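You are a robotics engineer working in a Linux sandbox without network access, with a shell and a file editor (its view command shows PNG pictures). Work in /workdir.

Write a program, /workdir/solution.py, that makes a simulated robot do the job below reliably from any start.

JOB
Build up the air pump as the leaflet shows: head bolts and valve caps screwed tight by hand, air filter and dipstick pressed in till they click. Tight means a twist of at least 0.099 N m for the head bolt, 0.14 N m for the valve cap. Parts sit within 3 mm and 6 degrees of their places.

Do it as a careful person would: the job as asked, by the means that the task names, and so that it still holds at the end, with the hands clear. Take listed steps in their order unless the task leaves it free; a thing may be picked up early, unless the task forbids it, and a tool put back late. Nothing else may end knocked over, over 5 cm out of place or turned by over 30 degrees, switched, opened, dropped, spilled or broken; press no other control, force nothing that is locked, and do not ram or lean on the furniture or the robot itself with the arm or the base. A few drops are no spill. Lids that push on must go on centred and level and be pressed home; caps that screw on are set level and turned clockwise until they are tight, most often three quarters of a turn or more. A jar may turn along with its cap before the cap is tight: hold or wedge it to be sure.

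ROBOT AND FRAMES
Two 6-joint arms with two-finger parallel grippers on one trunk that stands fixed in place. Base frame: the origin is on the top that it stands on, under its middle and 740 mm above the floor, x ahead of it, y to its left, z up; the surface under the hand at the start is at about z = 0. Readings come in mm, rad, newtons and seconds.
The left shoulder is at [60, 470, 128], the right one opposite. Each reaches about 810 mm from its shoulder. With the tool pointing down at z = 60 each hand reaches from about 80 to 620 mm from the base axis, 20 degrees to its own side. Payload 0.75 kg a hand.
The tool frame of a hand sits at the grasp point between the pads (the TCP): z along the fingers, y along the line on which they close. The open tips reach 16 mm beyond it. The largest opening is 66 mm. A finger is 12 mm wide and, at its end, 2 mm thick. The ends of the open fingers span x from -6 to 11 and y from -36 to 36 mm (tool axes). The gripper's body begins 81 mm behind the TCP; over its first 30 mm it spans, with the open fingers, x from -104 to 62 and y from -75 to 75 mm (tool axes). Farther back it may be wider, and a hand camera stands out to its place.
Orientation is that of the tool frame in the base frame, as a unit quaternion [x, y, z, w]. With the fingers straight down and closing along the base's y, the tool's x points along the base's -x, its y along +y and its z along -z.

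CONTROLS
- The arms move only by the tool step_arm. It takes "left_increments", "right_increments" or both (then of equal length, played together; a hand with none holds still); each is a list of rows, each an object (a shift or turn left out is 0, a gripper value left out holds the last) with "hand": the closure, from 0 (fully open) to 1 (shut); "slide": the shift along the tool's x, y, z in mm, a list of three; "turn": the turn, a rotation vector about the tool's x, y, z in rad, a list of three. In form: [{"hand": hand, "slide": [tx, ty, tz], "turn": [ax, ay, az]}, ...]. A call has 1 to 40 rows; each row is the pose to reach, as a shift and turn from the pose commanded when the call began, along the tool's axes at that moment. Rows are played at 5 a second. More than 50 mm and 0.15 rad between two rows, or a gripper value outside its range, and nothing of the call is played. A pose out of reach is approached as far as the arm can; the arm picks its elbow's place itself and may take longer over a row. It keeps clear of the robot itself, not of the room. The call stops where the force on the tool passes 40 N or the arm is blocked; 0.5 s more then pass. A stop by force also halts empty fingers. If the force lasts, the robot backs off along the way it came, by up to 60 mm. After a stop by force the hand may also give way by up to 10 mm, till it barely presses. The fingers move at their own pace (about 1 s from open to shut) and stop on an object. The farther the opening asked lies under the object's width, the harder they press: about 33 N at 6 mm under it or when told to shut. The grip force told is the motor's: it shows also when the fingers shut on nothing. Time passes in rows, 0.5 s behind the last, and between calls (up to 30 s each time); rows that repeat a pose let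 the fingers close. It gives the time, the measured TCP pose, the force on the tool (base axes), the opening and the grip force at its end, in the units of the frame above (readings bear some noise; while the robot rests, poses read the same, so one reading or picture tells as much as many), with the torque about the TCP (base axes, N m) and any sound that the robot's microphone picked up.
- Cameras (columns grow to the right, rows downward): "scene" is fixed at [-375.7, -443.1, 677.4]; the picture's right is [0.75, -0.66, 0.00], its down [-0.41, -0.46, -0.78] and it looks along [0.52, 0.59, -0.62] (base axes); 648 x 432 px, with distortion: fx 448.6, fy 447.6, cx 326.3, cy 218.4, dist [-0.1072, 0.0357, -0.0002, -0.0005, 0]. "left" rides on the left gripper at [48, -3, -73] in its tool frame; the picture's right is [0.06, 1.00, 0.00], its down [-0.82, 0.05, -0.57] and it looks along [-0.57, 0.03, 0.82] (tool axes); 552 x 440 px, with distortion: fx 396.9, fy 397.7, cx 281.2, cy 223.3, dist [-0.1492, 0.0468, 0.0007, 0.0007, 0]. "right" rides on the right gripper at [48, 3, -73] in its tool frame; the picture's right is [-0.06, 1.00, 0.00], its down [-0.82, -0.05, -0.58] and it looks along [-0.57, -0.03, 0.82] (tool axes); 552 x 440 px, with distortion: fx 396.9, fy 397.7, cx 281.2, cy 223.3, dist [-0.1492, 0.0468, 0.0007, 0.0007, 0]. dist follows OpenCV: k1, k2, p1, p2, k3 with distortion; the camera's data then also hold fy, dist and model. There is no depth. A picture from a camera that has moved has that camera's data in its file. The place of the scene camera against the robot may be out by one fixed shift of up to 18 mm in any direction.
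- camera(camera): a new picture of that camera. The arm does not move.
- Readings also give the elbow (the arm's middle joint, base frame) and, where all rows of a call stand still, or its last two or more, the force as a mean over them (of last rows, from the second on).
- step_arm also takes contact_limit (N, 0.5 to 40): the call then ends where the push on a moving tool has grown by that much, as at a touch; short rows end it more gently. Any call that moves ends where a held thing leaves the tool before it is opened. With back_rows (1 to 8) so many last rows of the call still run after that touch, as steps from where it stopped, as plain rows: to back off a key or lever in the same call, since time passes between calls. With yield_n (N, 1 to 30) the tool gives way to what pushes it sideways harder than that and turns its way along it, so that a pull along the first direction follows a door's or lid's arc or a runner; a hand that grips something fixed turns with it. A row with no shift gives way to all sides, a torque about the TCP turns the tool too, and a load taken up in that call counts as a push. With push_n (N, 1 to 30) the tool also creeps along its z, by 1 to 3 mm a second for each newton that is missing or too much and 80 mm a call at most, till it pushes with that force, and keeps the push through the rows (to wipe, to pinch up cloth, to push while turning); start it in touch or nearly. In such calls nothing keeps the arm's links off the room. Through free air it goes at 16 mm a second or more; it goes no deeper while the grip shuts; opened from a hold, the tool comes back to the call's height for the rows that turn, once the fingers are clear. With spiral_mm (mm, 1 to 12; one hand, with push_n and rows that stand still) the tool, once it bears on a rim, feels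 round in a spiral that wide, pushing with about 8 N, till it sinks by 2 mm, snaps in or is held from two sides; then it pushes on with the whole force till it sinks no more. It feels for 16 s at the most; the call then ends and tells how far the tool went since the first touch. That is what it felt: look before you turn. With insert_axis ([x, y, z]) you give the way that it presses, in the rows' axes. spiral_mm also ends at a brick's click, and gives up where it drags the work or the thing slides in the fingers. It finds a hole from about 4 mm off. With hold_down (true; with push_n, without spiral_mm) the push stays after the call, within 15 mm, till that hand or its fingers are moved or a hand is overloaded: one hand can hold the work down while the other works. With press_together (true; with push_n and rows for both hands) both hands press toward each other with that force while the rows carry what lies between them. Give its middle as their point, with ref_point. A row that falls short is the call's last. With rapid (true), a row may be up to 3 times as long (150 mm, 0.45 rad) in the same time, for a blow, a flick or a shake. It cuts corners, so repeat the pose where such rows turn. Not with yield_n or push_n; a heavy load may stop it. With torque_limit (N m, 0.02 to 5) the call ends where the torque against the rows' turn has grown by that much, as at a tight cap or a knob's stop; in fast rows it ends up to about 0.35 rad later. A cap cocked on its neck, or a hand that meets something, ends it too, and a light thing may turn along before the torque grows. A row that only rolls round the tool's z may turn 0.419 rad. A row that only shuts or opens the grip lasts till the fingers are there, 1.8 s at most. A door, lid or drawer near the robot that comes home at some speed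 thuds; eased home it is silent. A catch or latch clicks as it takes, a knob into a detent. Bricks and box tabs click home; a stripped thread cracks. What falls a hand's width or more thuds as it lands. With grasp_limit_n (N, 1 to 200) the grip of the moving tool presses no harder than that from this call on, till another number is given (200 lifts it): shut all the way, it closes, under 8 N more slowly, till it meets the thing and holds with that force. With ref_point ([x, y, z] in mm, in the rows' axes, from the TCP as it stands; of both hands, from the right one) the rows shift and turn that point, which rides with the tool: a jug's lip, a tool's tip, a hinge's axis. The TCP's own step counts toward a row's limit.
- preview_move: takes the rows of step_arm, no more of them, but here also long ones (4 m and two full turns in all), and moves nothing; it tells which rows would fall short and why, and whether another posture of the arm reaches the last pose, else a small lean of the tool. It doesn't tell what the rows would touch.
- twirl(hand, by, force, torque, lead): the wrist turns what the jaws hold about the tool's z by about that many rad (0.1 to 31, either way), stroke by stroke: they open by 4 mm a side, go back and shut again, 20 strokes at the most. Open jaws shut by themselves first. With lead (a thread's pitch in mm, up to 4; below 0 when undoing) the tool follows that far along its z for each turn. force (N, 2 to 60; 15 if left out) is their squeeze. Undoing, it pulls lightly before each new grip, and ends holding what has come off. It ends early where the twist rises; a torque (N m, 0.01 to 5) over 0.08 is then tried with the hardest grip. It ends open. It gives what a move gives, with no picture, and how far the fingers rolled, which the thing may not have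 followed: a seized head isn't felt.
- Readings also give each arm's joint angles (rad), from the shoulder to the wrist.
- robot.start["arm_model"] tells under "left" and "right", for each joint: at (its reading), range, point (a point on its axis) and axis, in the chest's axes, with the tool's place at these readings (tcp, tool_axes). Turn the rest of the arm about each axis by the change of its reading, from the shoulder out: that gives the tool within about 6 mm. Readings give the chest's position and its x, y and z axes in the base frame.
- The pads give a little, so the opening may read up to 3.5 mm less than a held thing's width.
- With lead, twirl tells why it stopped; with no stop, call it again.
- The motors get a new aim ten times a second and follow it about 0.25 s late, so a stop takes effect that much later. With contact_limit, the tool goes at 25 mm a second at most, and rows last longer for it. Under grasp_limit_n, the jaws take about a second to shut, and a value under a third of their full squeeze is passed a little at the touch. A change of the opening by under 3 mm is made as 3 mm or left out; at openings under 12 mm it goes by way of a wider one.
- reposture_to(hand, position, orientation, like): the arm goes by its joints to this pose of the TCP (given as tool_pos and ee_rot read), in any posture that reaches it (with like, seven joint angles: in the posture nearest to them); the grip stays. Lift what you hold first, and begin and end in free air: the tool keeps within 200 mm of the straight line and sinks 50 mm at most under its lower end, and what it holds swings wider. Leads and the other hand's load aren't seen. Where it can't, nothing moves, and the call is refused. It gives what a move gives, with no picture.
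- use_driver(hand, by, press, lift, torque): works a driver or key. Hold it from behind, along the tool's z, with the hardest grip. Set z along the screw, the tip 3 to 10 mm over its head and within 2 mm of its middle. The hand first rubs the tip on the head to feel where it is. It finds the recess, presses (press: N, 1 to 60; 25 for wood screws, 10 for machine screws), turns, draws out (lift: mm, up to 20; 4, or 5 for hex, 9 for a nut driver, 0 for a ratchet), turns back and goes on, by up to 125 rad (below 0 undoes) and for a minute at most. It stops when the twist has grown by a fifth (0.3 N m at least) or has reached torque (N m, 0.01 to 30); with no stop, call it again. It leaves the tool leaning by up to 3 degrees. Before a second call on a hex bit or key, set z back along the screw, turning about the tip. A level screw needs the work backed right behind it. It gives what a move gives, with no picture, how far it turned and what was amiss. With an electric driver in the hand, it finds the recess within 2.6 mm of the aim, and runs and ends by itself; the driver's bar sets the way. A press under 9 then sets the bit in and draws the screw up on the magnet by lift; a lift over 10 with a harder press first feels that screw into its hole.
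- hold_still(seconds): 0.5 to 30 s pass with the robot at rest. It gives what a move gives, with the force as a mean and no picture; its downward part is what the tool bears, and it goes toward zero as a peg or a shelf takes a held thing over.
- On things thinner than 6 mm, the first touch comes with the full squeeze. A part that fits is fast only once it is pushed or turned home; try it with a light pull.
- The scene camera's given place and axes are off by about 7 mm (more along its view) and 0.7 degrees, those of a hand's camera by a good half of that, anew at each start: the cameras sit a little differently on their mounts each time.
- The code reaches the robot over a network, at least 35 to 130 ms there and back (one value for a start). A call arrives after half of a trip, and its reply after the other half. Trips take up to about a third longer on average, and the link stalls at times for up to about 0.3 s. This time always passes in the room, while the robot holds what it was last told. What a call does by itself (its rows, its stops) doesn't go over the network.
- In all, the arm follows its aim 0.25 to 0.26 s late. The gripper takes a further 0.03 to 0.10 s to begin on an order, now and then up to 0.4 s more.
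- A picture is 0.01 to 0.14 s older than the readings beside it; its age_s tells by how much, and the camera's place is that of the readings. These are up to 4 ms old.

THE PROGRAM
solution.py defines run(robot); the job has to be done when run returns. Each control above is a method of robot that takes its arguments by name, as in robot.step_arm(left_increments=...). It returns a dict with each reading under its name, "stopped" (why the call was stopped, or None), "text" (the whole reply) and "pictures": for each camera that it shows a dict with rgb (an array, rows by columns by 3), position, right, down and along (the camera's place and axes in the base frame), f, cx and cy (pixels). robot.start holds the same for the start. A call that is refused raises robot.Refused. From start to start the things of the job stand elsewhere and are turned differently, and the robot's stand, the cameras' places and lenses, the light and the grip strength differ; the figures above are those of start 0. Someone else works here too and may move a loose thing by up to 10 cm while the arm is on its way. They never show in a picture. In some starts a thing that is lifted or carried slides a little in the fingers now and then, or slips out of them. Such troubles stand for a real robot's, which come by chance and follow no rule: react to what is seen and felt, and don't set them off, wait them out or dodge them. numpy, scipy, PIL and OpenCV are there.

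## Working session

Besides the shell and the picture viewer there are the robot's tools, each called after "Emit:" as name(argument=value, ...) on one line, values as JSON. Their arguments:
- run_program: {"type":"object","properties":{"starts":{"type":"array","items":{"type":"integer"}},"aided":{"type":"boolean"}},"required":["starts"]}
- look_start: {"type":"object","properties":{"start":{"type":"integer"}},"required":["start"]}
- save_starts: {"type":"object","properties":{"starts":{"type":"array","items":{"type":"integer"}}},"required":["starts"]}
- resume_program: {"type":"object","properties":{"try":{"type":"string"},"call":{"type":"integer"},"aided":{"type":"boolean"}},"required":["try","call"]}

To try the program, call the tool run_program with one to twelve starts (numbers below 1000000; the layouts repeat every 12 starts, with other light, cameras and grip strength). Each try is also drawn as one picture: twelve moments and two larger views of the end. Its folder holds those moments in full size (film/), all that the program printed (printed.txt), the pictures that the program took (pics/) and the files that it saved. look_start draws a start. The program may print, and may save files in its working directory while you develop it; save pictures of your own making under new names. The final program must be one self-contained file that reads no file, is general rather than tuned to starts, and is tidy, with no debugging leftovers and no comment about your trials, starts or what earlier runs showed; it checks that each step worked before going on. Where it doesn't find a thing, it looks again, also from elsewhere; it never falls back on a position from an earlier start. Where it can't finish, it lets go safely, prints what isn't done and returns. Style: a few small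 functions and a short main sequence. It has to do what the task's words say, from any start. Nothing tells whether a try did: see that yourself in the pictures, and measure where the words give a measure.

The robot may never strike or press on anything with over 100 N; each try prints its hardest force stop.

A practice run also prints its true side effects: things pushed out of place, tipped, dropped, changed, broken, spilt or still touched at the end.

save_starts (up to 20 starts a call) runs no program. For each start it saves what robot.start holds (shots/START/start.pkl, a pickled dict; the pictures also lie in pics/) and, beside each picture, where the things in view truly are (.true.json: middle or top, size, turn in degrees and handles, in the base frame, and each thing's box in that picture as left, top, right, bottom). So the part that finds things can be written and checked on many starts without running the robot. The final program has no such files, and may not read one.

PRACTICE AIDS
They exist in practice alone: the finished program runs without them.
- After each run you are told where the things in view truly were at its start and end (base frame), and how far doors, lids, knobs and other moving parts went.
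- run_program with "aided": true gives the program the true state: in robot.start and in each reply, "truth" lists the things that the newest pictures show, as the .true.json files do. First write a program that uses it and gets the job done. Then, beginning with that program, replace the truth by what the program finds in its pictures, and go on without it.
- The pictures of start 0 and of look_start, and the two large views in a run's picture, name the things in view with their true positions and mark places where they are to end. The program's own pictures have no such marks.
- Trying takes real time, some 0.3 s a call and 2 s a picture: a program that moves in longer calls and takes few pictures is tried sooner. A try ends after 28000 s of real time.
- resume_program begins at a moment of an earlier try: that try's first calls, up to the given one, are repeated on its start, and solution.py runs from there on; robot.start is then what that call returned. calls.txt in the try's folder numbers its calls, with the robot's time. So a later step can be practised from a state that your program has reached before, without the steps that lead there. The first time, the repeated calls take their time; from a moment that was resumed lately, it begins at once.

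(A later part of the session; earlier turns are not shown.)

```bash
cd /workdir; cat src/e_look.py; cat src/c_arm.py
```

```text
# ----------------------------------------------------------------- looking

def choose(arm, choices, opening, without=(), least=0):
    """Of the choices (cost, tool poses, ...), the cheapest one with room that the arm reaches, or None."""
    def key(T):
        return (T.round(2) + 0).tobytes()

    poses = {key(T): T for choice in choices for T in choice[1]}
    efforts = {k: effort(arm, T) for k, T in poses.items()}
    rooms = {k: arm.room(T, opening, without) for k, T in poses.items() if efforts[k] < np.inf}
    ranking = []
    for choice in choices:
        keys = [key(T) for T in choice[1]]
        room = min(rooms.get(k, -np.inf) for k in keys)
        if room > least:
            ranking.append((choice[0] + 2 * np.mean([efforts[k] for k in keys]) - room, keys, choice))
    reached = {}
    for _, keys, choice in sorted(ranking, key=lambda entry: entry[0]):
        for k in keys:
            if k not in reached and len(reached) < 60 and all(reached.get(other, True) for other in keys):
                reached[k] = arm.reaches(poses[k])
        if all(reached.get(k) for k in keys):
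            return choice
    return None


def effort(arm, T):
    """A small cost for a turned wrist, a leaning hand and a stretched arm."""
    q = arm.angles(T)
    return np.inf if q is None else abs(arm.swing(T)[1]) / 40 + angle(T[:3, 2], -UP) / 8 + 20 * max(.95 - q[2], 0)


def park(*arms):
    for arm in arms:
        rest = hand_pose((230, 400 * arm.sign, 260), -30 * arm.sign)
        if norm((rest - arm.tool.pose)[:3, 3]) > 30:
            arm.travel(rest, arm.widest)


def make_way(arm):
    park(*(other for other in arm.bench.arms if other is not arm))
    return arm


def look_at(arm, point, distance, yaw=None, lean=-10):
    """Looks at a point from as near the given side as the arm can."""
    yaw = arm.swing(shift(*point))[0] if yaw is None else yaw
    for farther in (0, 50):
        choices = [(abs(a) / 6 + abs(b) / 3, [arm.viewpoint(point, yaw + a, lean + b, distance + farther)])
                   for a in range(-160, 181, 20) for b in (-15, 0, 15)]
        choice = choose(make_way(arm), choices, arm.widest, least=10)
        if choice:
            arm.travel(choice[1][0], arm.widest)
            break
    return arm.look()


def as_one(view, bench, without=None):
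    """The pump with all that is on it as one thing, and the view of it; only the large parts lend it their edges."""
    mounted = [part for part in bench.things if part.parent is bench.pump and part is not without]
    large = [part for part in mounted if part.name in ('barrel', 'head')]
    whole = copy.copy(bench.pump)
    whole.shape = Shape([whole.shape.edges] + [carry_edges(part.local, part.shape.edges) for part in large],
                        whole.shape.lumps + [carry(part.local, lump) for part in mounted for lump in part.shape.lumps])
    return View(view.picture, view.camera, [thing for thing in view.things if thing not in (bench.pump, *mounted)]), whole


def track_pump(view, bench, without=None):
    """Takes the pump into the belief, also if it has slid; tells whether the picture agrees with it."""
    view, whole = as_one(view, bench, without)
    return (view.track(whole, .55) or len(view.shown(whole, inv(view.camera.pose) @ whole.pose)[0]) < 60
            or view.track(whole, .45, jump=(bench.pump, level_spread(whole.pose, 5, 5))))


def track_all(view, bench, strict=False):
    """Takes the pump, its parts and the loose parts that show well into the belief."""
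    if not track_pump(view, bench) and strict:
        raise Trouble('the pump is not where it was')
    for part in bench.all(*KINDS):
        if part.parent is bench.pump and part.name != 'valve':
            view.track(part)
        elif part.parent is None and view.shows(part):
            view.track(part, .5)
    return view


def overviews(arm, turn_no):
    """Views of the arm's half of the bench from above; in each round they are taken from elsewhere."""
    aside, yaw = ((0, 0), (45, 60), (-45, -60))[turn_no % 3]
    for x, y in ((150, 70), (10, 130), (10, 290), (110, 260), (220, 310), (220, 170)):
        yield look_at(arm, np.array([x + aside, (y + abs(aside)) * arm.sign, 0]), 310, (yaw - 90) * arm.sign, -20)


def find_pump(bench):
    """Looks over the bench till the pump shows."""
    pump, least = bench.pump, .45 if any(part.parent for part in bench.all('barrel')) else .58
    for turn_no, arm in itertools.product(range(3), bench.arms):
        for view in overviews(arm, turn_no):
            view, whole = as_one(view, bench)
            fits, last = [], pump.pose
            for guess in guesses(from_above(view), whole.shape, spins(shift(), 6), 3) + [last]:
                for whole.local in spins(guess, 180):
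                    pump.put(None, last, level_spread(whole.local, 20, 5))
                    fits.append((view.fit(whole)[0] if view.shows(whole) else 0, whole.local))
            match, T = max(fits, key=lambda fit: fit[0])
            if match > least:
                pump.put(None, T, level_spread(T, 20, 5))
                return track_pump(view, bench)
    raise Trouble('the crankcase was not found')


def calibrate(arm):
    """Looks at the crankcase from several sides, which shows the errors of the arm."""
    pump = arm.bench.pump
    for yaw, lean, distance in ((0, -20, 230), (-60, -10, 180), (-100, 10, 170), (0, 15, 160),
                                (60, -10, 180), (100, 10, 170), (0, -15, 150)):
        if not look_at(arm, carry(pump.pose, (0, 0, DECK)), distance, arm.swing(pump.pose)[0] + yaw, lean).track(pump):
            find_pump(arm.bench)


def find_leaflet(bench, picture):
    """Once the leaflet is found in the scene's picture, the hands may use the far side of the bench up to it."""
    view = View(picture, Frame(bench.belief, None, picture.read_pose, spread(12, .7)), [])
    leaflet = Frame(bench.belief, None, shift(330, 30), spread((40, 80, 0), (0, 0, 9)), 'leaflet')
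    view.track(bench.pump, .5)
    if view.track(leaflet, .45):
        bench.forget(bench.all('unseen')[0])
        bench.add('leaflet', leaflet.pose @ shift(-15))


def find_parts(bench):
    """Looks over the bench till the place of every part is known; one that was lost may have fallen over."""
    def missing():
        return [name for name, kind in KINDS.items() if len(bench.all(name)) < kind.count]

    for turn_no in range(4):
        wanted = {name: all_rests(name) if name in bench.lost else KINDS[name].rests for name in missing()}
        if not wanted:
            return
        views = [Snapshot(track_all(view, bench), wanted) for arm in bench.arms for view in overviews(arm, turn_no)]
        for name in wanted:
            for score, T in candidates(bench, views, name)[:8]:
                if score > .32 and name in missing() and is_free(bench, name, T):
                    part, kind = bench.add(name, T, level_spread(T, 5, 5)), KINDS[name]
                    if name in bench.lost and not examine(bench, part):
                        bench.forget(part)
                    elif kind.holder and norm((part.pose - kind.rests[0])[2, 2:] * (10, 1)) < 2:
                        bench.add(kind.holder, inv(part.pose) @ shift(*part.pose[:2, 3]), parent=part)
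    if missing():
        raise Trouble('not found: ' + ', '.join(missing()))


def examine(bench, part):
    """Finds out from three sides which way up a part lies; tells whether it is there at all."""
    name, shape, arm = part.name, part.shape, bench.nearest_first(part)[0]
    views = [Snapshot(look_at(arm, middle(part), 140 + shape.radius, arm.swing(part.pose)[0] + yaw, lean), {})
             for yaw, lean in ((0, -25), (100, 5), (-100, 5))]
    others = [thing for thing in bench.things if thing is not part]
    rough = [[view.likeness(name, shift(*middle(part)[:2]) @ T, others) for view in views] for T in all_rests(name)]
    slack, verdicts = spread(2, 4) * (shape.radius > 30), []
    for pairs in sorted(rough, key=lambda pairs: -sum(score for score, _ in pairs))[:12]:
        fits, T = [], max(pairs, key=lambda pair: pair[0])[1]
        for view in views:
            fits += filter(None, [view.judge(name, T, others, np.hypot(level_spread(T, 5, 6), slack))])
            T = fits[0][1] if fits else T
        verdicts.append((sum((match - .35) * count for match, _, count in fits), sum(fit[0] for fit in fits) / max(len(fits), 2), T))
    _, match, T = max(verdicts, key=lambda verdict: verdict[0])
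    part.put(None, T, np.hypot(level_spread(T, 3, 4), slack))
    return match > .45


def look_closely(bench, part):
    """Takes a loose part into the belief from close by; gives the nearer arm."""
    arm = bench.nearest_first(part)[0]
    for lean in (-10, 10):
        view = look_at(arm, middle(part), 190, lean=lean)
        if view.track(part, .45, jump=(part, level_spread(part.pose, 8, 8))):
            track_all(view, bench)
            return arm
    bench.lose(part)


def turn_by_marks(view, part, poses):
    """Gives the part the one of these poses in which its marks show, if there is one."""
    clarity, T = max(((view.clarity(part, T), T) for T in poses), key=lambda pair: pair[0])
    if clarity > .45:
        part.put(None, T, level_spread(T, 1, 3))
    return clarity > .45 and view.track(part)


# -------------------------------------------------------------------- arms

def blend(a, b, t):
    """The pose a share t of the way from a to b."""
    T = a @ twist(t * untwist(inv(a) @ b))
    T[:3, 3] = (1 - t) * a[:3, 3] + t * b[:3, 3]
    return T


def facing(T):
    return heading(T[:3, 1]) - 90


def toward(T, point, length):
    """A level step of that length from the pose toward the point."""
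    way = (point - T[:3, 3]) * (1, 1, 0)
    return length * way / norm(way)


class Arm:
    """An arm with its hand camera. It is given true poses, and turns them into the robot's own."""
    WANDER, MARGINS = spread(.4, .15), np.array([.1, .1, .22, .1, .08, .12])

    def __init__(self, bench, side):
        self.bench, self.side, self.sign = bench, side, 1 if side == 'left' else -1
        self.held, self.source, self.snapped = None, None, False
        start, belief = bench.robot.start, bench.belief
        picture = Picture(start['pictures'][side])
        self.base = Frame(belief, sigma=spread((4, 4, 1.5), (.15, .15, 0)))
        self.joints = Joints(belief, self.base, start['arm_model'][side], start[side + '_tool_pos'])
        self.tool = Frame(belief, self.joints, sigma=self.WANDER)
        self.mount = inv(self.joints.end) @ picture.read_pose
        self.camera = Frame(belief, self.tool, self.mount, spread((3.5, 3.5, 7), .45))
        self.fingers, self.grip = Frame(belief, self.tool), Frame(belief, self.tool)
        self.note(start)
        self.aim = self.sent = self.read
        self.way, self.widest = np.zeros(6), self.opening
        self.view(picture).track(self.fingers)

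    def note(self, reply):
        T = shift(*reply[self.side + '_tool_pos'])
        T[:3, :3] = Rotation.from_quat(reply[self.side + '_ee_rot']).as_matrix()
        self.opening = reply[self.side + '_opening']
        self.snapped |= any(sound in reply.get('text', '').partition('heard')[2] for sound in ('snap', 'click'))
        self.force, self.moment = np.array(reply[self.side + '_ft_force']), np.array(reply[self.side + '_moment'])
        self.follow(T, np.array(reply[self.side + '_joint angles'])[Joints.USED])

    def follow(self, read, near):
        q = self.joints.inverse(read, near)
        q = near if q is None else q
        keep = np.exp(-norm(q - self.joints.read) / .5)
        self.read, self.joints.read = read, q
        self.joints.correct(0)
        self.tool.local = twist(keep * untwist(self.tool.local))
        self.tool.fade(keep, self.WANDER)

    def view(self, picture):
        self.fingers.shape = finger_shape(self.opening)
        return View(picture, self.camera, self.bench.things + [self.fingers])

    def look(self):
        picture = Picture(self.bench.robot.camera(camera=self.side)['pictures'][self.side])
        self.follow(picture.read_pose @ inv(self.mount), self.joints.read)
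        return self.view(picture)

    def viewpoint(self, point, yaw, lean, distance):
        """The tool pose from which the point shows just clear of the fingertips."""
        T = hand_pose((0, 0, 0), yaw, lean)
        return shift(*(point - carry(T @ self.mount, distance * np.array([0, -.2, .98])))) @ T

    def rows(self, aims, opening=None):
        hand = {} if opening is None else {'hand': float(np.clip(1 - opening / self.widest, 0, 1))}
        steps = [untwist(inv(self.sent) @ T) for T in aims]
        for last, step in zip(steps, steps[1:]):
            if norm(step[3:] - last[3:]) > np.pi:
                step[3:] *= 1 - 2 * np.pi / norm(step[3:])
        return {self.side + '_increments': [dict(slide=d[:3].tolist(), turn=d[3:].tolist(), **hand) for d in steps]}

    def lead(self, aims):
        """The poses to send: shoulder and elbow are led by what their friction holds back."""
        q, poses = self.joints.inverse(self.aim, self.joints.read), []
        for T in aims:
            last, q = q, self.joints.inverse(T, q)
            if q is None:
                raise Trouble(f'the {self.side} arm is at the end of its reach')
            self.way = (self.way + (q - last) / np.radians(.06)).clip(-1, 1)
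            friction = np.radians([0, norm((T[:3, 3] - self.joints.points[0])[:2]) / 720, .35, 0, .15, 0])
            poses.append(self.joints.forward(q + self.way * friction)[0])
        return poses

    def play(self, aims, opening=None, **options):
        poses = self.lead(aims)
        reply = self.bench.robot.step_arm(**self.rows(poses, opening), **options)
        self.note(reply)
        done = not reply['stopped'] and 'out of reach' not in reply['text']
        self.aim, self.sent, self.way = (aims[-1], poses[-1], self.way) if done else (self.read, self.read, 0 * self.way)
        if self.held and ('left the tool' in reply['text'] or self.opening < 3):
            part, self.held = self.held, None
            self.bench.lose(part, 'has slipped out')
        return done

    def settle(self):
        """Takes the pose reached as the one aimed at, which cancels sag and drift."""
        self.aim, self.sent = self.read, self.read @ inv(self.aim) @ self.sent

    def relax(self):
        self.play([self.read])

    def open(self, opening, force=200):
        self.play([self.aim] * 2, opening, grasp_limit_n=force)

    def nudge(self, move, about=np.zeros(3), pace=1., **options):
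        """Shifts the aim by move[:3] and turns it by move[3:] about a point, both in base axes."""
        pivot, move = shift(*(about + self.aim[:3, 3] - self.tool.pose[:3, 3])), np.pad(move, (0, 6 - len(move)))
        count = int(min(max(norm(move[:3]) / pace, norm(move[3:]) / .05), 39)) + 1
        return self.play([pivot @ twist(move * (k + 1) / count) @ inv(pivot) @ self.aim for k in range(count)], **options)

    def roll(self, degrees, pace=23., **options):
        count = int(abs(degrees) / pace) + 1
        return self.play([self.aim @ turn(z=degrees * (k + 1) / count) for k in range(count)], **options)

    def swing(self, T):
        """Where the arm points for T, and how far from there the hand is turned."""
        ahead = heading(T[:3, 3] * (1, 1, 0) - self.joints.points[0])
        return np.array([ahead, (facing(T) - ahead + 180) % 360 - 180])

    def between(self, a, b):
        """Poses that lead gently from a to b."""
        yaws = self.swing(a).sum(), self.swing(b).sum()
        flat = [shift(*T[:3, 3]) @ turn(z=-yaw) @ shift(*-T[:3, 3]) @ T for T, yaw in zip((a, b), yaws)]
        spin = abs(yaws[1] - yaws[0]) + np.degrees(norm(untwist(inv(flat[0]) @ flat[1])[3:]))
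        count = int(max(norm(b[:3, 3] - a[:3, 3]) / 22, spin / 4.5)) + 2
        poses = []
        for t in (1 - np.cos(np.linspace(0, np.pi, count + 1)[1:])) / 2:
            T = blend(*flat, t)
            T[:3, :3] = turn(z=yaws[0] + t * (yaws[1] - yaws[0]))[:3, :3] @ T[:3, :3]
            poses.append(T)
        return poses

    def angles(self, T):
        """The joint readings that put the tool truly at T, or None if it is out of reach."""
        joints = self.joints
        waist, roll = joints.rest[::5] + joints.axes[::5, 2] * np.radians(self.swing(T) - self.swing(joints.end))
        q = joints.inverse(inv(self.base.pose) @ T, np.array([waist, .3, 1.2, 0, 1.6, roll]))
        centres = joints.limits.mean(1)
        leeway = np.maximum(np.ptp(joints.limits, axis=1) / 2 - self.MARGINS, np.abs(joints.read - centres) + .02)
        if q is None or (np.abs(q - joints.offsets - centres) > leeway).any():
            return None
        return q - joints.offsets

    def aims(self, poses):
        """What to command for these true poses, or None if one is out of reach."""
        angles = [self.angles(T) for T in poses]
        if any(q is None for q in angles):
            return None
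        return [self.joints.forward(q)[0] for q in angles]

    def allows(self, poses):
        aims = self.aims(poses)
        if aims is None:
            return False
        return 'every row' in self.bench.robot.preview_move(**self.rows(aims[::-(len(aims) // 30 + 1)][::-1]))['text']

    def room(self, T, opening, without=(), enough=15.):
        """How much room the hand and its load have at T, from the things and from the top."""
        hand = gripper_shape(round(opening))
        heights = carry(T, hand.cloud)[:, 2]
        room = min(enough, heights[hand.cloud[:, 2] < -15].min(), 8 * (heights.min() + 1))
        room = self.bench.room(hand, T, (self.held, *without), room)
        if self.held:
            room = self.bench.room(self.held.shape, T @ inv(self.tool.pose) @ self.held.pose, (self.held, *without), room)
        return room

    def ways(self, start, goal):
        """Stops between two poses: none, then over the top, also round the shoulder, clear of the trunk or upright."""
        yield []
        for upright, clear, height, detour in itertools.product((False, True), (0, 80), (110, 160, 210, 260, 300), (0, .5)):
            a, b = (shift(*toward(T, np.array([-70, 0, 0]), -clear * (norm(T[:2, 3]) < 200))) @
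                    shift(z=max(height - T[2, 3], 0)) @ T for T in (start, goal))
            c, d = (hand_pose(T[:3, 3], facing(T)) if upright else T for T in (a, b))
            line = self.between(c, d)
            half = line[len(line) // 2]
            yield [a, c, shift(detour * (150 - half[0, 3])) @ half, d, b] if detour else [a, c, d, b]
            if upright and not detour:
                low = min((c, d), key=lambda T: T[2, 3])
                yield [a, *(hand_pose(low[:3, 3], self.swing(low)[0] + self.swing(T)[1]) for T in (a, b)), b]

    def route(self, goal, opening):
        """The poses of the first way to the goal that keeps clear, or else of the best one."""
        start, opening, best = self.tool.pose, max(opening, self.opening), (-8, None)
        ends = [(self.room(T, opening), T[:3, 3]) for T in (start, goal)]
        for way in self.ways(start, goal):
            stops = [start, *way, goal]
            poses = [T for a, b in zip(stops, stops[1:]) if not np.allclose(a, b) for T in self.between(a, b)] or [goal]
            slack = min(self.room(T, opening) - min(13, *(room - 2 + norm(T[:3, 3] - end) / 8 for room, end in ends))
                        for T in poses[1::2] + [goal])
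            if slack > best[0] and self.allows(poses):
                best = slack, poses
                if slack >= 0:
                    break
        if best[1] is None:
            raise Trouble(f'the {self.side} hand finds no clear way')
        return best[1]

    def travel(self, goal, opening=None):
        self.settle()
        aims = self.aims(self.route(goal, opening or 0))
        for first in range(0, len(aims), 22):
            if not self.play(aims[first:first + 22], opening):
                raise Trouble(f'the {self.side} hand was stopped on its way')

    def reaches(self, T):
        """Whether the robot would go to T from above, and a little nearer to its shoulder and trunk as well."""
        way = self.between(self.tool.pose, shift(z=max(190 - T[2, 3], 0)) @ T)[::-5][::-1]
        return self.allows(way + [shift(*toward(T, place, 7)) @ T for place in (self.joints.points[0], np.zeros(3))] + [T])

    def align(self, frame, goal, within=.8):
        """Brings a frame on the tool to a goal close by, in free air."""
        self.settle()
        for _ in range(6):
            move = np.r_[(goal - frame.pose)[:3, 3], untwist(goal @ inv(frame.pose))[3:]]
            if norm(move[:3]) < within and norm(move[3:]) < within / 65:
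                break
            self.nudge(.7 * move, frame.pose[:3, 3], pace=3)
            if norm(self.force) > 15:
                return self.relax()

    def feed(self, frame, goal, axis=-UP, step=3., push=7., longest=10., force=20., gate=np.inf):
        """Steers a frame on the tool along the axis to its goal; gives how far short it was held up.

        While more than gate is left to go, it moves on only when it is well in line.
        """
        self.settle()
        for count in range(100):
            now = frame.pose
            miss = goal[:3, 3] - now[:3, 3]
            ahead = miss @ axis
            aside = miss - ahead * axis
            if ahead < .3:
                break
            lag, against = (self.aim - self.read)[:3, 3] @ axis, -self.force @ axis
            if lag > push + 8 * (against < 5) or against > force:
                self.relax()
                break
            waits = ahead > gate and norm(aside) > .7 and count < 25
            stride = 0 if waits else min(np.clip(ahead / 2.5, step, longest), ahead + .2)
            move = np.r_[.6 * (aside - aside.clip(-.25, .25)) + stride * axis, .4 * untwist(goal @ inv(now))[3:]]
            if not self.nudge(move, now[:3, 3], pace=max(stride, step) / 2.5):
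                break
        return ahead

    def back_off(self, distance, axis=UP):
        """Moves along the axis by the distance, or as far as the arm reaches."""
        while distance > 0 and self.angles(shift(*distance * axis) @ self.tool.pose) is None:
            distance -= 5
        self.nudge(distance * axis, pace=6)


class Bench:
    """All that is known of the robot and of the things on the bench."""

    def __init__(self, robot):
        self.robot, self.belief, self.things = robot, Belief(), []
        self.lost, self.tried = collections.defaultdict(list), []
        self.add('mast', shift())
        self.add('unseen', shift(255))
        self.pump = self.add('crankcase', shift(z=-1000))
        self.arms = [Arm(self, 'right'), Arm(self, 'left')]

    def add(self, name, pose, sigma=np.zeros(6), parent=None):
        self.things.append(Frame(self.belief, parent, pose, sigma, name))
        return self.things[-1]

    def forget(self, part):
        self.things = [thing for thing in self.things if part not in (thing, thing.parent)]

    def lose(self, part, how='is not where it was'):
        self.lost[part.name].append(middle(part))
        self.forget(part)
        raise Trouble(f'the {part.name} {how}')

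    def all(self, *names):
        return [thing for thing in self.things if thing.name in names]

    def nearest_first(self, thing):
        return sorted(self.arms, key=lambda arm: -arm.sign * thing.pose[1, 3])

    def room(self, shape, T, without, enough):
        back = inv(T)
        for thing in self.things:
            if thing not in without:
                enough = shape.gap(thing.shape, back @ thing.pose, enough)
        return enough
```

```bash
cd /workdir; cat src/b_belief.py src/d_find.py
```

```text
# ------------------------------------------------------------------ belief

class Belief:
    """A Kalman filter over a tree of frames; each frame has six error terms."""

    def __init__(self):
        self.frames, self.cov = [], np.zeros((0, 0))

    def add(self, frame):
        self.frames.append(frame)
        self.cov = np.pad(self.cov, (0, 6))
        return slice(len(self.cov) - 6, len(self.cov))

    def accept(self, change, cov):
        for frame in self.frames:
            frame.correct(change[frame.slot])
        self.cov = (cov + cov.T) / 2


def spread(mm, degrees):
    return np.r_[np.broadcast_to(mm, 3), np.radians(np.broadcast_to(degrees, 3))]


def level_spread(T, mm, degrees):
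    """The same for a thing at T that can only slide and turn on a level top."""
    return np.sqrt(spread((mm, mm, .1), (.05, .05, degrees)) ** 2 @ np.kron(np.eye(2), T[:3, :3] ** 2))


class Frame:
    """An uncertain pose on a parent frame, or on the bench; it may have a shape."""

    def __init__(self, belief, parent=None, pose=np.eye(4), sigma=np.zeros(6), name=None):
        self.belief, self.slot = belief, belief.add(self)
        self.name, self.shape = name, SHAPES.get(name)
        self.put(parent, pose, sigma)

    def put(self, parent, pose, sigma):
        self.parent, self.local = parent, pose
        self.fade(0, sigma)

    def fade(self, keep, sigma):
        """Keeps a share of what is known about this frame, and fills up with sigma."""
        cov = self.belief.cov
        cov[self.slot] *= keep
        cov[:, self.slot] *= keep
        self.loosen(np.sqrt(1 - keep ** 2) * sigma)

    def loosen(self, sigma):
        self.belief.cov[self.slot, self.slot] += np.diag(sigma ** 2)

    def correct(self, change):
        if change.any():
            self.local = self.local @ twist(change)

    def link(self, base, change):
        T = base @ self.local @ twist(change)
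        return T, adjoint(T)

    def locate(self, change):
        """The pose under a change of the errors, and its rates by all the errors."""
        base, rates = self.parent.locate(change) if self.parent else (np.eye(4), np.zeros((6, len(change))))
        T, rates[:, self.slot] = self.link(base, change[self.slot])
        return T, rates

    @property
    def pose(self):
        return (self.parent.pose if self.parent else np.eye(4)) @ self.local


def middle(thing):
    return carry(thing.pose, thing.shape.middle)


class Joints(Frame):
    """The six joints of an arm; their errors are offsets of the angles read."""
    USED = [0, 1, 3, 4, 5, 6]

    def __init__(self, belief, base, model, tcp):
        self.rest, self.limits = np.array(model['at'])[self.USED], np.array(model['range'])[self.USED]
        self.points = np.array(model['point'])[self.USED] + np.subtract(tcp, model['tcp'])
        self.axes = np.array(model['axis'])[self.USED]
        self.axes /= norm(self.axes, axis=1, keepdims=True)
        self.end = shift(*tcp)
        self.end[:3, :3] = Rotation.from_matrix(np.transpose(model['tool_axes'])).as_matrix()
        self.read, self.offsets = self.rest.copy(), np.zeros(6)
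        super().__init__(belief, base, self.end, np.radians([.7, .7, .7, 2.5, 2, 3.5]))

    def forward(self, q):
        T, rates = np.eye(4), np.zeros((6, 6))
        for j, (point, axis) in enumerate(zip(self.points, self.axes)):
            rates[3:, j], rates[:3, j] = T[:3, :3] @ axis, carry(T, point)
            step = twist(np.r_[0, 0, 0, axis * (q[j] - self.rest[j])])
            step[:3, 3] = point - step[:3, :3] @ point
            T = T @ step
        rates[:3] = np.cross(rates[:3].T, rates[3:].T).T
        return T @ self.end, rates

    def inverse(self, T, q):
        """The angles near q that give the pose, or None."""
        for _ in range(40):
            now, rates = self.forward(q)
            step = np.linalg.lstsq(rates, adjoint(now) @ untwist(inv(now) @ T), rcond=None)[0]
            q = q + step / max(1, np.abs(step).max() / .4)
            if np.abs(step).max() < 1e-5:
                return q
        return None

    def correct(self, change):
        self.offsets = self.offsets + change
        self.local = self.forward(self.read + self.offsets)[0]

    def link(self, base, change):
        T, rates = self.forward(self.read + self.offsets + change)
        return base @ T, adjoint(base) @ rates


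# ---------------------------------------------------------------- pictures

class Picture:
    """A camera picture with its lens and its colour gradients."""
    BINS = 12

    def __init__(self, data):
        self.rgb = data['rgb']
        self.size = np.array(self.rgb.shape[1::-1])
        self.focus = np.array([data['f'], data.get('fy', data['f'])])
        self.centre = np.array([data['cx'], data['cy']])
        self.dist = np.array(data.get('dist', np.zeros(5)), float)
        self.read_pose = shift(*data['position'])
        self.read_pose[:3, :3] = Rotation.from_matrix(np.c_[data['right'], data['down'], data['along']]).as_matrix()
        r, g, b = cv2.split(16 * np.sqrt(self.rgb.astype(np.float32) + 8))
        tones = cv2.GaussianBlur(cv2.merge([(r + g + b) / 3, 1.5 * (r - g), .6 * (r + g - 2 * b)]), (0, 0), .8)
        self.gx, self.gy = cv2.Sobel(tones, -1, 1, 0) / 8, cv2.Sobel(tones, -1, 0, 1) / 8

    def project(self, points):
        k, x = self.dist, points[:, :2] / points[:, 2:].clip(1)
        r2 = (x ** 2).sum(1, keepdims=True).clip(max=2)
        bent = x * (1 + k[0] * r2 + k[1] * r2 ** 2) + 2 * x.prod(1, keepdims=True) * k[2:4] + (r2 + 2 * x ** 2) * k[3:1:-1]
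        return bent * self.focus + self.centre

    def rays(self, pixels):
        x = (np.reshape(pixels, (-1, 1, 2)) - self.centre) / self.focus
        x = cv2.undistortPoints(x, np.eye(3), self.dist).reshape(-1, 2)
        return np.c_[x, np.ones(len(x))] / np.hypot(1, norm(x, axis=1, keepdims=True))

    def inside(self, points, pixels, margin=4):
        return (points[:, 2] > 20) & (pixels > margin).all(1) & (pixels < self.size - 1 - margin).all(1)

    def outline(self, edges):
        """Edges in the camera's frame as points in space, pixels and pixel normals."""
        points, tangent, radius = edges[:, :3], edges[:, 3:6], edges[:, 6:]
        side = np.cross(tangent, points)
        reach = norm(side, axis=1, keepdims=True) + 1e-9
        k = (radius / reach).clip(-.99, .99)
        points = points + radius * (side * np.sqrt(1 - k * k) + np.cross(tangent, side) * k) / reach
        pixels = self.project(points)
        along = self.project(points + .1 * tangent) - pixels
        return points, pixels, along[:, ::-1] * [1, -1] / (norm(along, axis=1, keepdims=True) + 1e-9)

    def edges_near(self, pixels, normals, reach):
        """How far along each normal the likeliest edge lies, and how clear it is (0 to 1)."""
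        s = np.arange(-reach - .5, reach + .6, .5)
        nx, ny = normals[:, :1, None], normals[:, 1:, None]
        gx = gy = 0
        for aside in (-1, 0, 1):
            at = (pixels + aside * normals[:, ::-1] * [1, -1])[:, None] + s[:, None] * normals[:, None]
            gx = gx + cv2.remap(self.gx, at.astype(np.float32), None, cv2.INTER_LINEAR) / 3
            gy = gy + cv2.remap(self.gy, at.astype(np.float32), None, cv2.INTER_LINEAR) / 3
        across = norm(gx * nx + gy * ny, axis=2)
        clean = (across - norm(gx * ny - gy * nx, axis=2)).clip(0)[:, 1:-1]
        clean *= (across[:, 1:-1] >= across[:, :-2]) & (across[:, 1:-1] > across[:, 2:])
        i, j = np.arange(len(pixels)), (np.sqrt(clean) * np.exp(-1.4 * (s[1:-1] / reach) ** 2)).argmax(1)
        a, b, c = across[i, j], across[i, j + 1], across[i, j + 2]
        offset = s[j + 1] + .25 * ((a - c) / (a - 2 * b + c).clip(max=-1e-6)).clip(-1, 1)
        return offset, clean[i, j] ** 2 / (clean[i, j] ** 2 + 2.5 ** 2)

    def edge_maps(self):
        """For each direction, how clear an edge passes close by each pixel (0 to 255)."""
        g = [norm(self.gx * float(np.cos(a)) + self.gy * float(np.sin(a)), axis=2)
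             for a in np.arange(self.BINS) * np.pi / self.BINS]
        clean = [(g[k] - g[k - self.BINS // 2]).clip(0) for k in range(self.BINS)]
        return [cv2.GaussianBlur(cv2.dilate(np.uint8(255 * c / (c + 4)), np.ones((3, 3))), (0, 0), 1.2) for c in clean]

    def colours(self, pixels):
        return cv2.remap(self.rgb, pixels[:, None].astype(np.float32), None, cv2.INTER_LINEAR)[:, 0].T.astype(float)

    def green(self, pixels):
        """Whether there is much green among these pixels."""
        r, g, b = self.colours(pixels)
        return np.mean(g > 1.1 * np.maximum(r, b) + 5) > .15

    def yellowness(self, pixels):
        r, _, b = np.median(self.colours(pixels), axis=1)
        return (r - b) / (r + b + 20)

    def slide(self, pixels, normals, reach):
        """The match of an outline for each shift of up to reach pixels."""
        score = np.zeros((2 * reach + 1, 2 * reach + 1), np.int32)
        bins = np.round(np.arctan2(normals[:, 1], normals[:, 0]) / np.pi * self.BINS).astype(int) % self.BINS
        for k, (u, v) in zip(bins, pixels.round().astype(int) - reach):
            patch = self.edge_maps[k][max(v, 0):max(v + 2 * reach + 1, 0), max(u, 0):max(u + 2 * reach + 1, 0)]
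            score[max(-v, 0):, max(-u, 0):][:patch.shape[0], :patch.shape[1]] += patch - np.int16([38])
        return np.float32(score / len(pixels) + 38) / 255


class View:
    """A picture just taken by a camera frame, with the things that may show in it."""

    def __init__(self, picture, camera, things):
        self.picture, self.camera, self.things, self.belief = picture, camera, things, camera.belief

    def relative(self, thing, change):
        """The thing's pose in the camera's frame, and its rates there."""
        (eye, eye_rates), (T, rates) = self.camera.locate(change), thing.locate(change)
        return inv(eye) @ T, adjoint(inv(eye)) @ (rates - eye_rates)

    def seen(self, thing, T, points, pixels):
        """Which points of a thing at T are in the picture and hidden by nothing."""
        ok = self.picture.inside(points, pixels)
        to_camera = inv(self.camera.pose)
        for other in [thing] + [t for t in self.things if t is not thing]:
            place = T if other is thing else to_camera @ other.pose
            middle = carry(place, other.shape.middle)
            t = (points @ middle / (points ** 2).sum(1)).clip(0, 1)
            near = ok & (norm(points * t[:, None] - middle, axis=1) < other.shape.radius)
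            if near.any():
                ok[near] = ~other.shape.hides(inv(place)[:3, 3], carry(inv(place), points[near]))
        return ok

    def shown(self, thing, T, edges=None):
        """The edges that show, with their points, pixels and normals; those that fall together count once."""
        edges = thing.shape.edges_from(inv(T)[:3, 3]) if edges is None else edges
        points, pixels, normals = self.picture.outline(carry_edges(T, edges))
        ok = np.flatnonzero(self.seen(thing, T, points, pixels))
        ok = np.sort(ok[np.unique(pixels[ok] // 3 @ (1, 1000), return_index=True)[1]])
        return edges[ok], points[ok], pixels[ok], normals[ok]

    def shows(self, thing):
        """Whether the picture holds most of the side of the thing that faces the camera."""
        T = inv(self.camera.pose) @ thing.pose
        points, pixels, _ = self.picture.outline(carry_edges(T, thing.shape.edges))
        in_front = ~thing.shape.hides(inv(T)[:3, 3], carry(inv(T), points))
        return self.seen(thing, T, points, pixels).sum() > .7 * in_front.sum()

    def clarity(self, thing, T):
        """How clearly the thing's marks show where they would be if it stood at T (0 to 1)."""
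        _, _, pixels, normals = self.shown(thing, inv(self.camera.pose) @ T, thing.shape.marks)
        if len(pixels) < 10:
            return 0.
        offset, clear = self.picture.edges_near(pixels, normals, 3)
        return np.mean(clear * np.exp(-(offset / 2) ** 2))

    def pixel_rates(self, points, pixels):
        rates = np.stack([self.picture.project(points + .01 * e) - pixels for e in np.eye(3)], axis=2) / .01
        return np.concatenate([rates, np.cross(points[:, None], rates)], axis=2)

    def solve(self, thing, change, edges, goals, weights, scale, rounds):
        """The change of the errors that brings these edges onto their goals."""
        cov = self.belief.cov
        for _ in range(rounds):
            T, rates = self.relative(thing, change)
            points, pixels, normals = self.picture.outline(carry_edges(T, edges))
            J = np.einsum('ni,nij->nj', normals, self.pixel_rates(points, pixels))
            miss = ((goals - pixels) * normals).sum(1)
            w = weights / (1 + (miss / scale) ** 2) ** 2 / max(1.5, scale) ** 2
            H = J.T @ (w[:, None] * J)
            gain = cov @ rates.T @ inv(np.eye(6) + H @ rates @ cov @ rates.T)
            change = gain @ (J.T @ (w * miss) + H @ rates @ change)
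        return change, cov - gain @ H @ rates @ cov

    def starts(self, thing, count):
        """Changes of the errors to begin a fit from, after a search as wide as the doubt."""
        zero = np.zeros(len(self.belief.cov))
        T, rates = self.relative(thing, zero)
        edges, points, pixels, _ = self.shown(thing, T)
        if len(edges) < 12:
            return []
        doubt, J = rates @ self.belief.cov @ rates.T, self.pixel_rates(points, pixels)
        width = np.sqrt(np.einsum('nij,jk,nik->n', J, doubt, J).mean())
        if width < 1.5:
            return [zero]
        drift = J.mean(0) @ doubt @ J.mean(0).T + np.eye(2)
        bend = np.sqrt(np.einsum('nij,jk,nik->n', J - J.mean(0), doubt, J - J.mean(0)).mean())
        reach = int(min(3.5 * np.sqrt(drift.diagonal().max()) + 2, 120))
        grid = np.stack(np.meshgrid(*[np.arange(-reach, reach + 1)] * 2), axis=2)
        penalty = .006 * np.einsum('uvi,ij,uvj->uv', grid, inv(drift), grid)
        edges, found = edges[::len(edges) // 130 + 1], []
        centre = self.picture.outline(carry_edges(T, edges))[1].mean(0)
        draws = np.random.default_rng(0).multivariate_normal(np.zeros(6), doubt, int(min(4 * bend ** 2, 150)) + 1,
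                                                             check_valid='ignore')
        for draw in np.vstack([np.zeros(6), 1.2 * draws]):
            _, pixels, normals = self.picture.outline(carry_edges(twist(draw) @ T, edges))
            pixels += centre - pixels.mean(0)
            score = self.picture.slide(pixels, normals, reach) - penalty
            found.append((score.max(), pixels + grid.reshape(-1, 2)[score.argmax()]))
        found.sort(key=lambda f: -f[0])
        return [self.solve(thing, zero, edges, goals, np.full(len(edges), 1e4), 300, 4)[0] for _, goals in found[:count]]

    def refine(self, thing, change):
        """Fits the thing's edges; gives the match (0 to 1), the change and its covariance."""
        for reach in (6, 4, 3, 2, 2):
            edges, _, pixels, normals = self.shown(thing, self.relative(thing, change)[0])
            if len(edges) < 12:
                return 0., change, None
            offset, clear = self.picture.edges_near(pixels, normals, reach)
            change, cov = self.solve(thing, change, edges, pixels + offset[:, None] * normals, clear, reach / 2, 2)
        return float(np.mean(clear * np.exp(-(offset / 1.3) ** 2))), change, cov

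    def fit(self, thing, count=3):
        fits = [self.refine(thing, change) for change in self.starts(thing, count)]
        return max(fits, key=lambda f: f[0], default=(0., None, None))

    def track(self, thing, least=.4, jump=None):
        """Takes the thing's fit into the belief if it matches; it may have jumped by (frame, sigma)."""
        match, change, cov = self.fit(thing)
        if jump:
            before = self.belief.cov.copy()
            jump[0].loosen(jump[1])
            far = self.fit(thing, 6)
            self.belief.cov = before
            if far[0] > match + .05:
                match, change, cov = far
        if match >= least:
            self.belief.accept(change, cov)
        return match >= least


# ----------------------------------------------------------------- finding

def spins(T, step=15, span=360):
    """The pose turned about the upright through its origin, step by step."""
    return [shift(*T[:3, 3]) @ turn(z=a) @ shift(*-T[:3, 3]) @ T for a in np.arange(0, span, step) - span // 2 // step * step]


def tilt(T):
    return angle(T[:3, 2], UP)


def on_top(shape, T):
    """The pose moved so that the shape rests on the bench's top, with its middle over the origin."""
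    lowest = carry(T, np.vstack([shape.cloud, shape.edges[:, :3]]))[:, 2].min()
    return shift(*-carry(T, shape.middle)[:2], -lowest) @ T


ROUND = range(0, 360, 30)
Kind = collections.namedtuple('Kind', 'count rests holder falls sides width waist reach')
Kind.__doc__ = """How many there are of a part, how it is laid out and in what, and at which tilts it may lie after a fall.
It is then taken from one of the sides, across its width at the height of its waist, with the fingertips reaching past."""
KINDS = {
    'barrel': Kind(1, spins(shift(), 10, 90), None, (17, 36, 60, 90, 130, 168, 180), (0, 90, 180, 270), 58, 25, 14),
    'head': Kind(1, spins(shift(), 6, 180), None, (180,), (90, 270), 58, 11, 7),
    'piston': Kind(1, [shift()], None, (90, 180), ROUND, 36, 17, 13),
    'air filter': Kind(1, [shift(z=20)], 'rack', (71, 90, 180), ROUND, 43, 48, 7),
    'valve cap': Kind(2, [shift()], None, (90, 180), ROUND, 30, 11, 7),
    'valve spring': Kind(2, [shift()], None, (90,), ROUND, 15, 7.5, 3),
    'head bolt': Kind(4, spins(shift(z=5), 20, 60), 'rack', (88,), ROUND, 14, 90, 2.5),
    'piston pin': Kind(1, spins(shift(z=20.8) @ ALONG_Y, 15, 180), 'cradle', (90,), ROUND, 10, 0, 2),
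    'dipstick': Kind(1, [shift(z=4)], 'stand', (90, 180), ROUND, 20, 33, 5),
    'valve': Kind(2, [shift()], None, (90,), ROUND, 15, 7, 3),
}


@functools.lru_cache(None)
def all_rests(name):
    """How a part may lie once it has been lost."""
    kind, shape = KINDS[name], SHAPES[name]
    fallen = [spin @ on_top(shape, turn(y=pitch) @ turn(z=90)) for pitch in kind.falls
              for spin in spins(shift(), 360 if pitch == 180 and kind.sides is ROUND else min(15, 360 // shape.radius))]
    return kind.rests + fallen


def from_above(view, size=640, focus=380):
    """The picture as it would be if the camera looked straight down."""
    eye = view.camera.pose
    cx, cy = size / 2 - focus * eye[:2, 2] / eye[2, 2] * (-1, 1)
    u, v = np.meshgrid(np.arange(size) - cx, np.arange(size) - cy)
    pixels = view.picture.project(np.c_[u.ravel(), -v.ravel(), np.full(u.size, -focus)] @ eye[:3, :3])
    rgb = cv2.remap(view.picture.rgb, pixels.reshape(size, size, 2).astype(np.float32), None, cv2.INTER_CUBIC)
    return Picture(dict(rgb=rgb, f=focus, cx=cx, cy=cy, position=eye[:3, 3], right=(1, 0, 0), down=(0, -1, 0), along=-UP))


def guesses(plan, shape, rests, count):
    """Poses that a part may have, from the outline of its top in a picture from above."""
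    eye, half, depths, best, which = plan.read_pose, plan.size[0] // 2, [], 0, 0
    for k, rest in enumerate(rests):
        T = inv(eye) @ shift(*eye[:2, 3]) @ rest
        edges = carry_edges(T, shape.edges_from(inv(T)[:3, 3]))
        points, pixels, normals = plan.outline(edges[np.abs(edges[:, 5]) < .5])
        top = ~shape.hides(inv(T)[:3, 3], carry(inv(T), points))
        depths.append(np.median(points[top, 2]))
        top &= points[:, 2] < depths[-1] + 8
        some = np.flatnonzero(top)[::top.sum() // 100 + 1]
        score = plan.slide(pixels[some] - plan.centre + half, normals[some], half)
        best, which = np.maximum(best, score), np.where(score > best, k, which)
    v, u = np.nonzero((best == cv2.dilate(best, np.ones((15, 15)))) & (best > .3))
    places = (np.c_[u, v] - plan.centre) / plan.focus * (1, -1) * np.array(depths)[which[v, u], None] + eye[:2, 3]
    return [shift(*places[k]) @ rests[which[v[k], u[k]]] for k in np.argsort(-best[v, u])[:count]]


class Snapshot(View):
    """A view kept for later, with its camera taken as exact and with its guesses for the wanted parts."""

    def __init__(self, view, wanted):
        belief, plan, fingers = Belief(), from_above(view), view.things[-1]
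        super().__init__(view.picture, Frame(belief, None, view.camera.pose), [])
        self.probe, self.fingers = Frame(belief), Frame(belief, None, fingers.pose)
        self.fingers.shape = fingers.shape
        self.guesses = {name: guesses(plan, SHAPES[name], rests, 30) for name, rests in wanted.items()}

    def suppose(self, name, T, things, sigma=np.zeros(6)):
        """The pixels and normals of the edges that a part at T would show."""
        self.probe.shape, self.things = SHAPES[name], things + [self.fingers]
        self.probe.put(None, T, sigma)
        return self.shown(self.probe, inv(self.camera.pose) @ T)[2:]

    def likeness(self, name, T, things):
        """A quick, rough match of a guess, and the guess slid to where it matches best."""
        pixels, normals = self.suppose(name, T, things)
        if len(pixels) < 12:
            return 0, T
        score, eye, centre = self.picture.slide(pixels, normals, 25), self.camera.pose, middle(self.probe)
        pixel = self.picture.project(carry(inv(eye), [centre])) + cv2.minMaxLoc(score)[3] - 25
        ray, sight = eye[:3, :3] @ self.picture.rays(pixel)[0], centre - eye[:3, 3]
        return score.max(), shift(*ray * sight[2] / ray[2] - sight) @ T

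    def in_sight(self, name, T, things):
        self.suppose(name, T, things)
        return self.shows(self.probe)

    def judge(self, name, T, things, sigma):
        """The match, the fitted pose and the number of edge points of a guess, or None if too much of it is hidden."""
        count = len(self.suppose(name, T, things, sigma)[0])
        match, change, _ = self.fit(self.probe, 1) if self.shows(self.probe) else (0, None, None)
        if not match:
            return None
        T = self.probe.locate(change)[0]
        pixels = self.picture.project(carry(inv(self.camera.pose) @ T, SHAPES[name].cloud))
        return match * (self.picture.green(pixels) == (name == 'valve spring')), T, count


def is_free(bench, name, T):
    """Whether a part could be at T: on the near part of the bench, and inside no other."""
    x, y, _ = carry(T, SHAPES[name].middle)
    return -100 < x < 330 and abs(y) < 450 and bench.room(SHAPES[name], T, bench.all('rack', 'stand', 'cradle', 'unseen'), 0) > -3


def candidates(bench, views, name):
    """The (score, pose) of all that looks like the part in these views, the best first."""
    def judge(view, T):
        return view.judge(name, T, bench.things, level_spread(T, 3, 4))

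    def place(T):
        return carry(T, SHAPES[name].middle)

    found = []
    for view in views:
        open_guesses = (T for T in view.guesses[name] if is_free(bench, name, T) and view.in_sight(name, T, bench.things))
        for T in itertools.islice(open_guesses, 5 + KINDS[name].count):
            if name in bench.lost:
                poses = (shift(*place(T)[:2]) @ rest for rest in all_rests(name))
                T = max((view.likeness(name, pose, bench.things) for pose in poses), key=lambda pair: pair[0])[1]
            first = judge(view, T)
            if first and first[0] > .37:
                fits = [first] + list(filter(None, (judge(other, first[1]) for other in views if other is not view)))
                doubt = sum(.1 for old in bench.lost.get(name, ()) if norm(old - place(T)) < 12)
                found.append(((sum(fit[0] for fit in fits) + .3) / (len(fits) + 1) - doubt, first[1]))
    found.sort(key=lambda pair: -pair[0])
    return [pair for k, pair in enumerate(found) if all(norm(place(pair[1]) - place(T)) > 10 for _, T in found[:k])]
```

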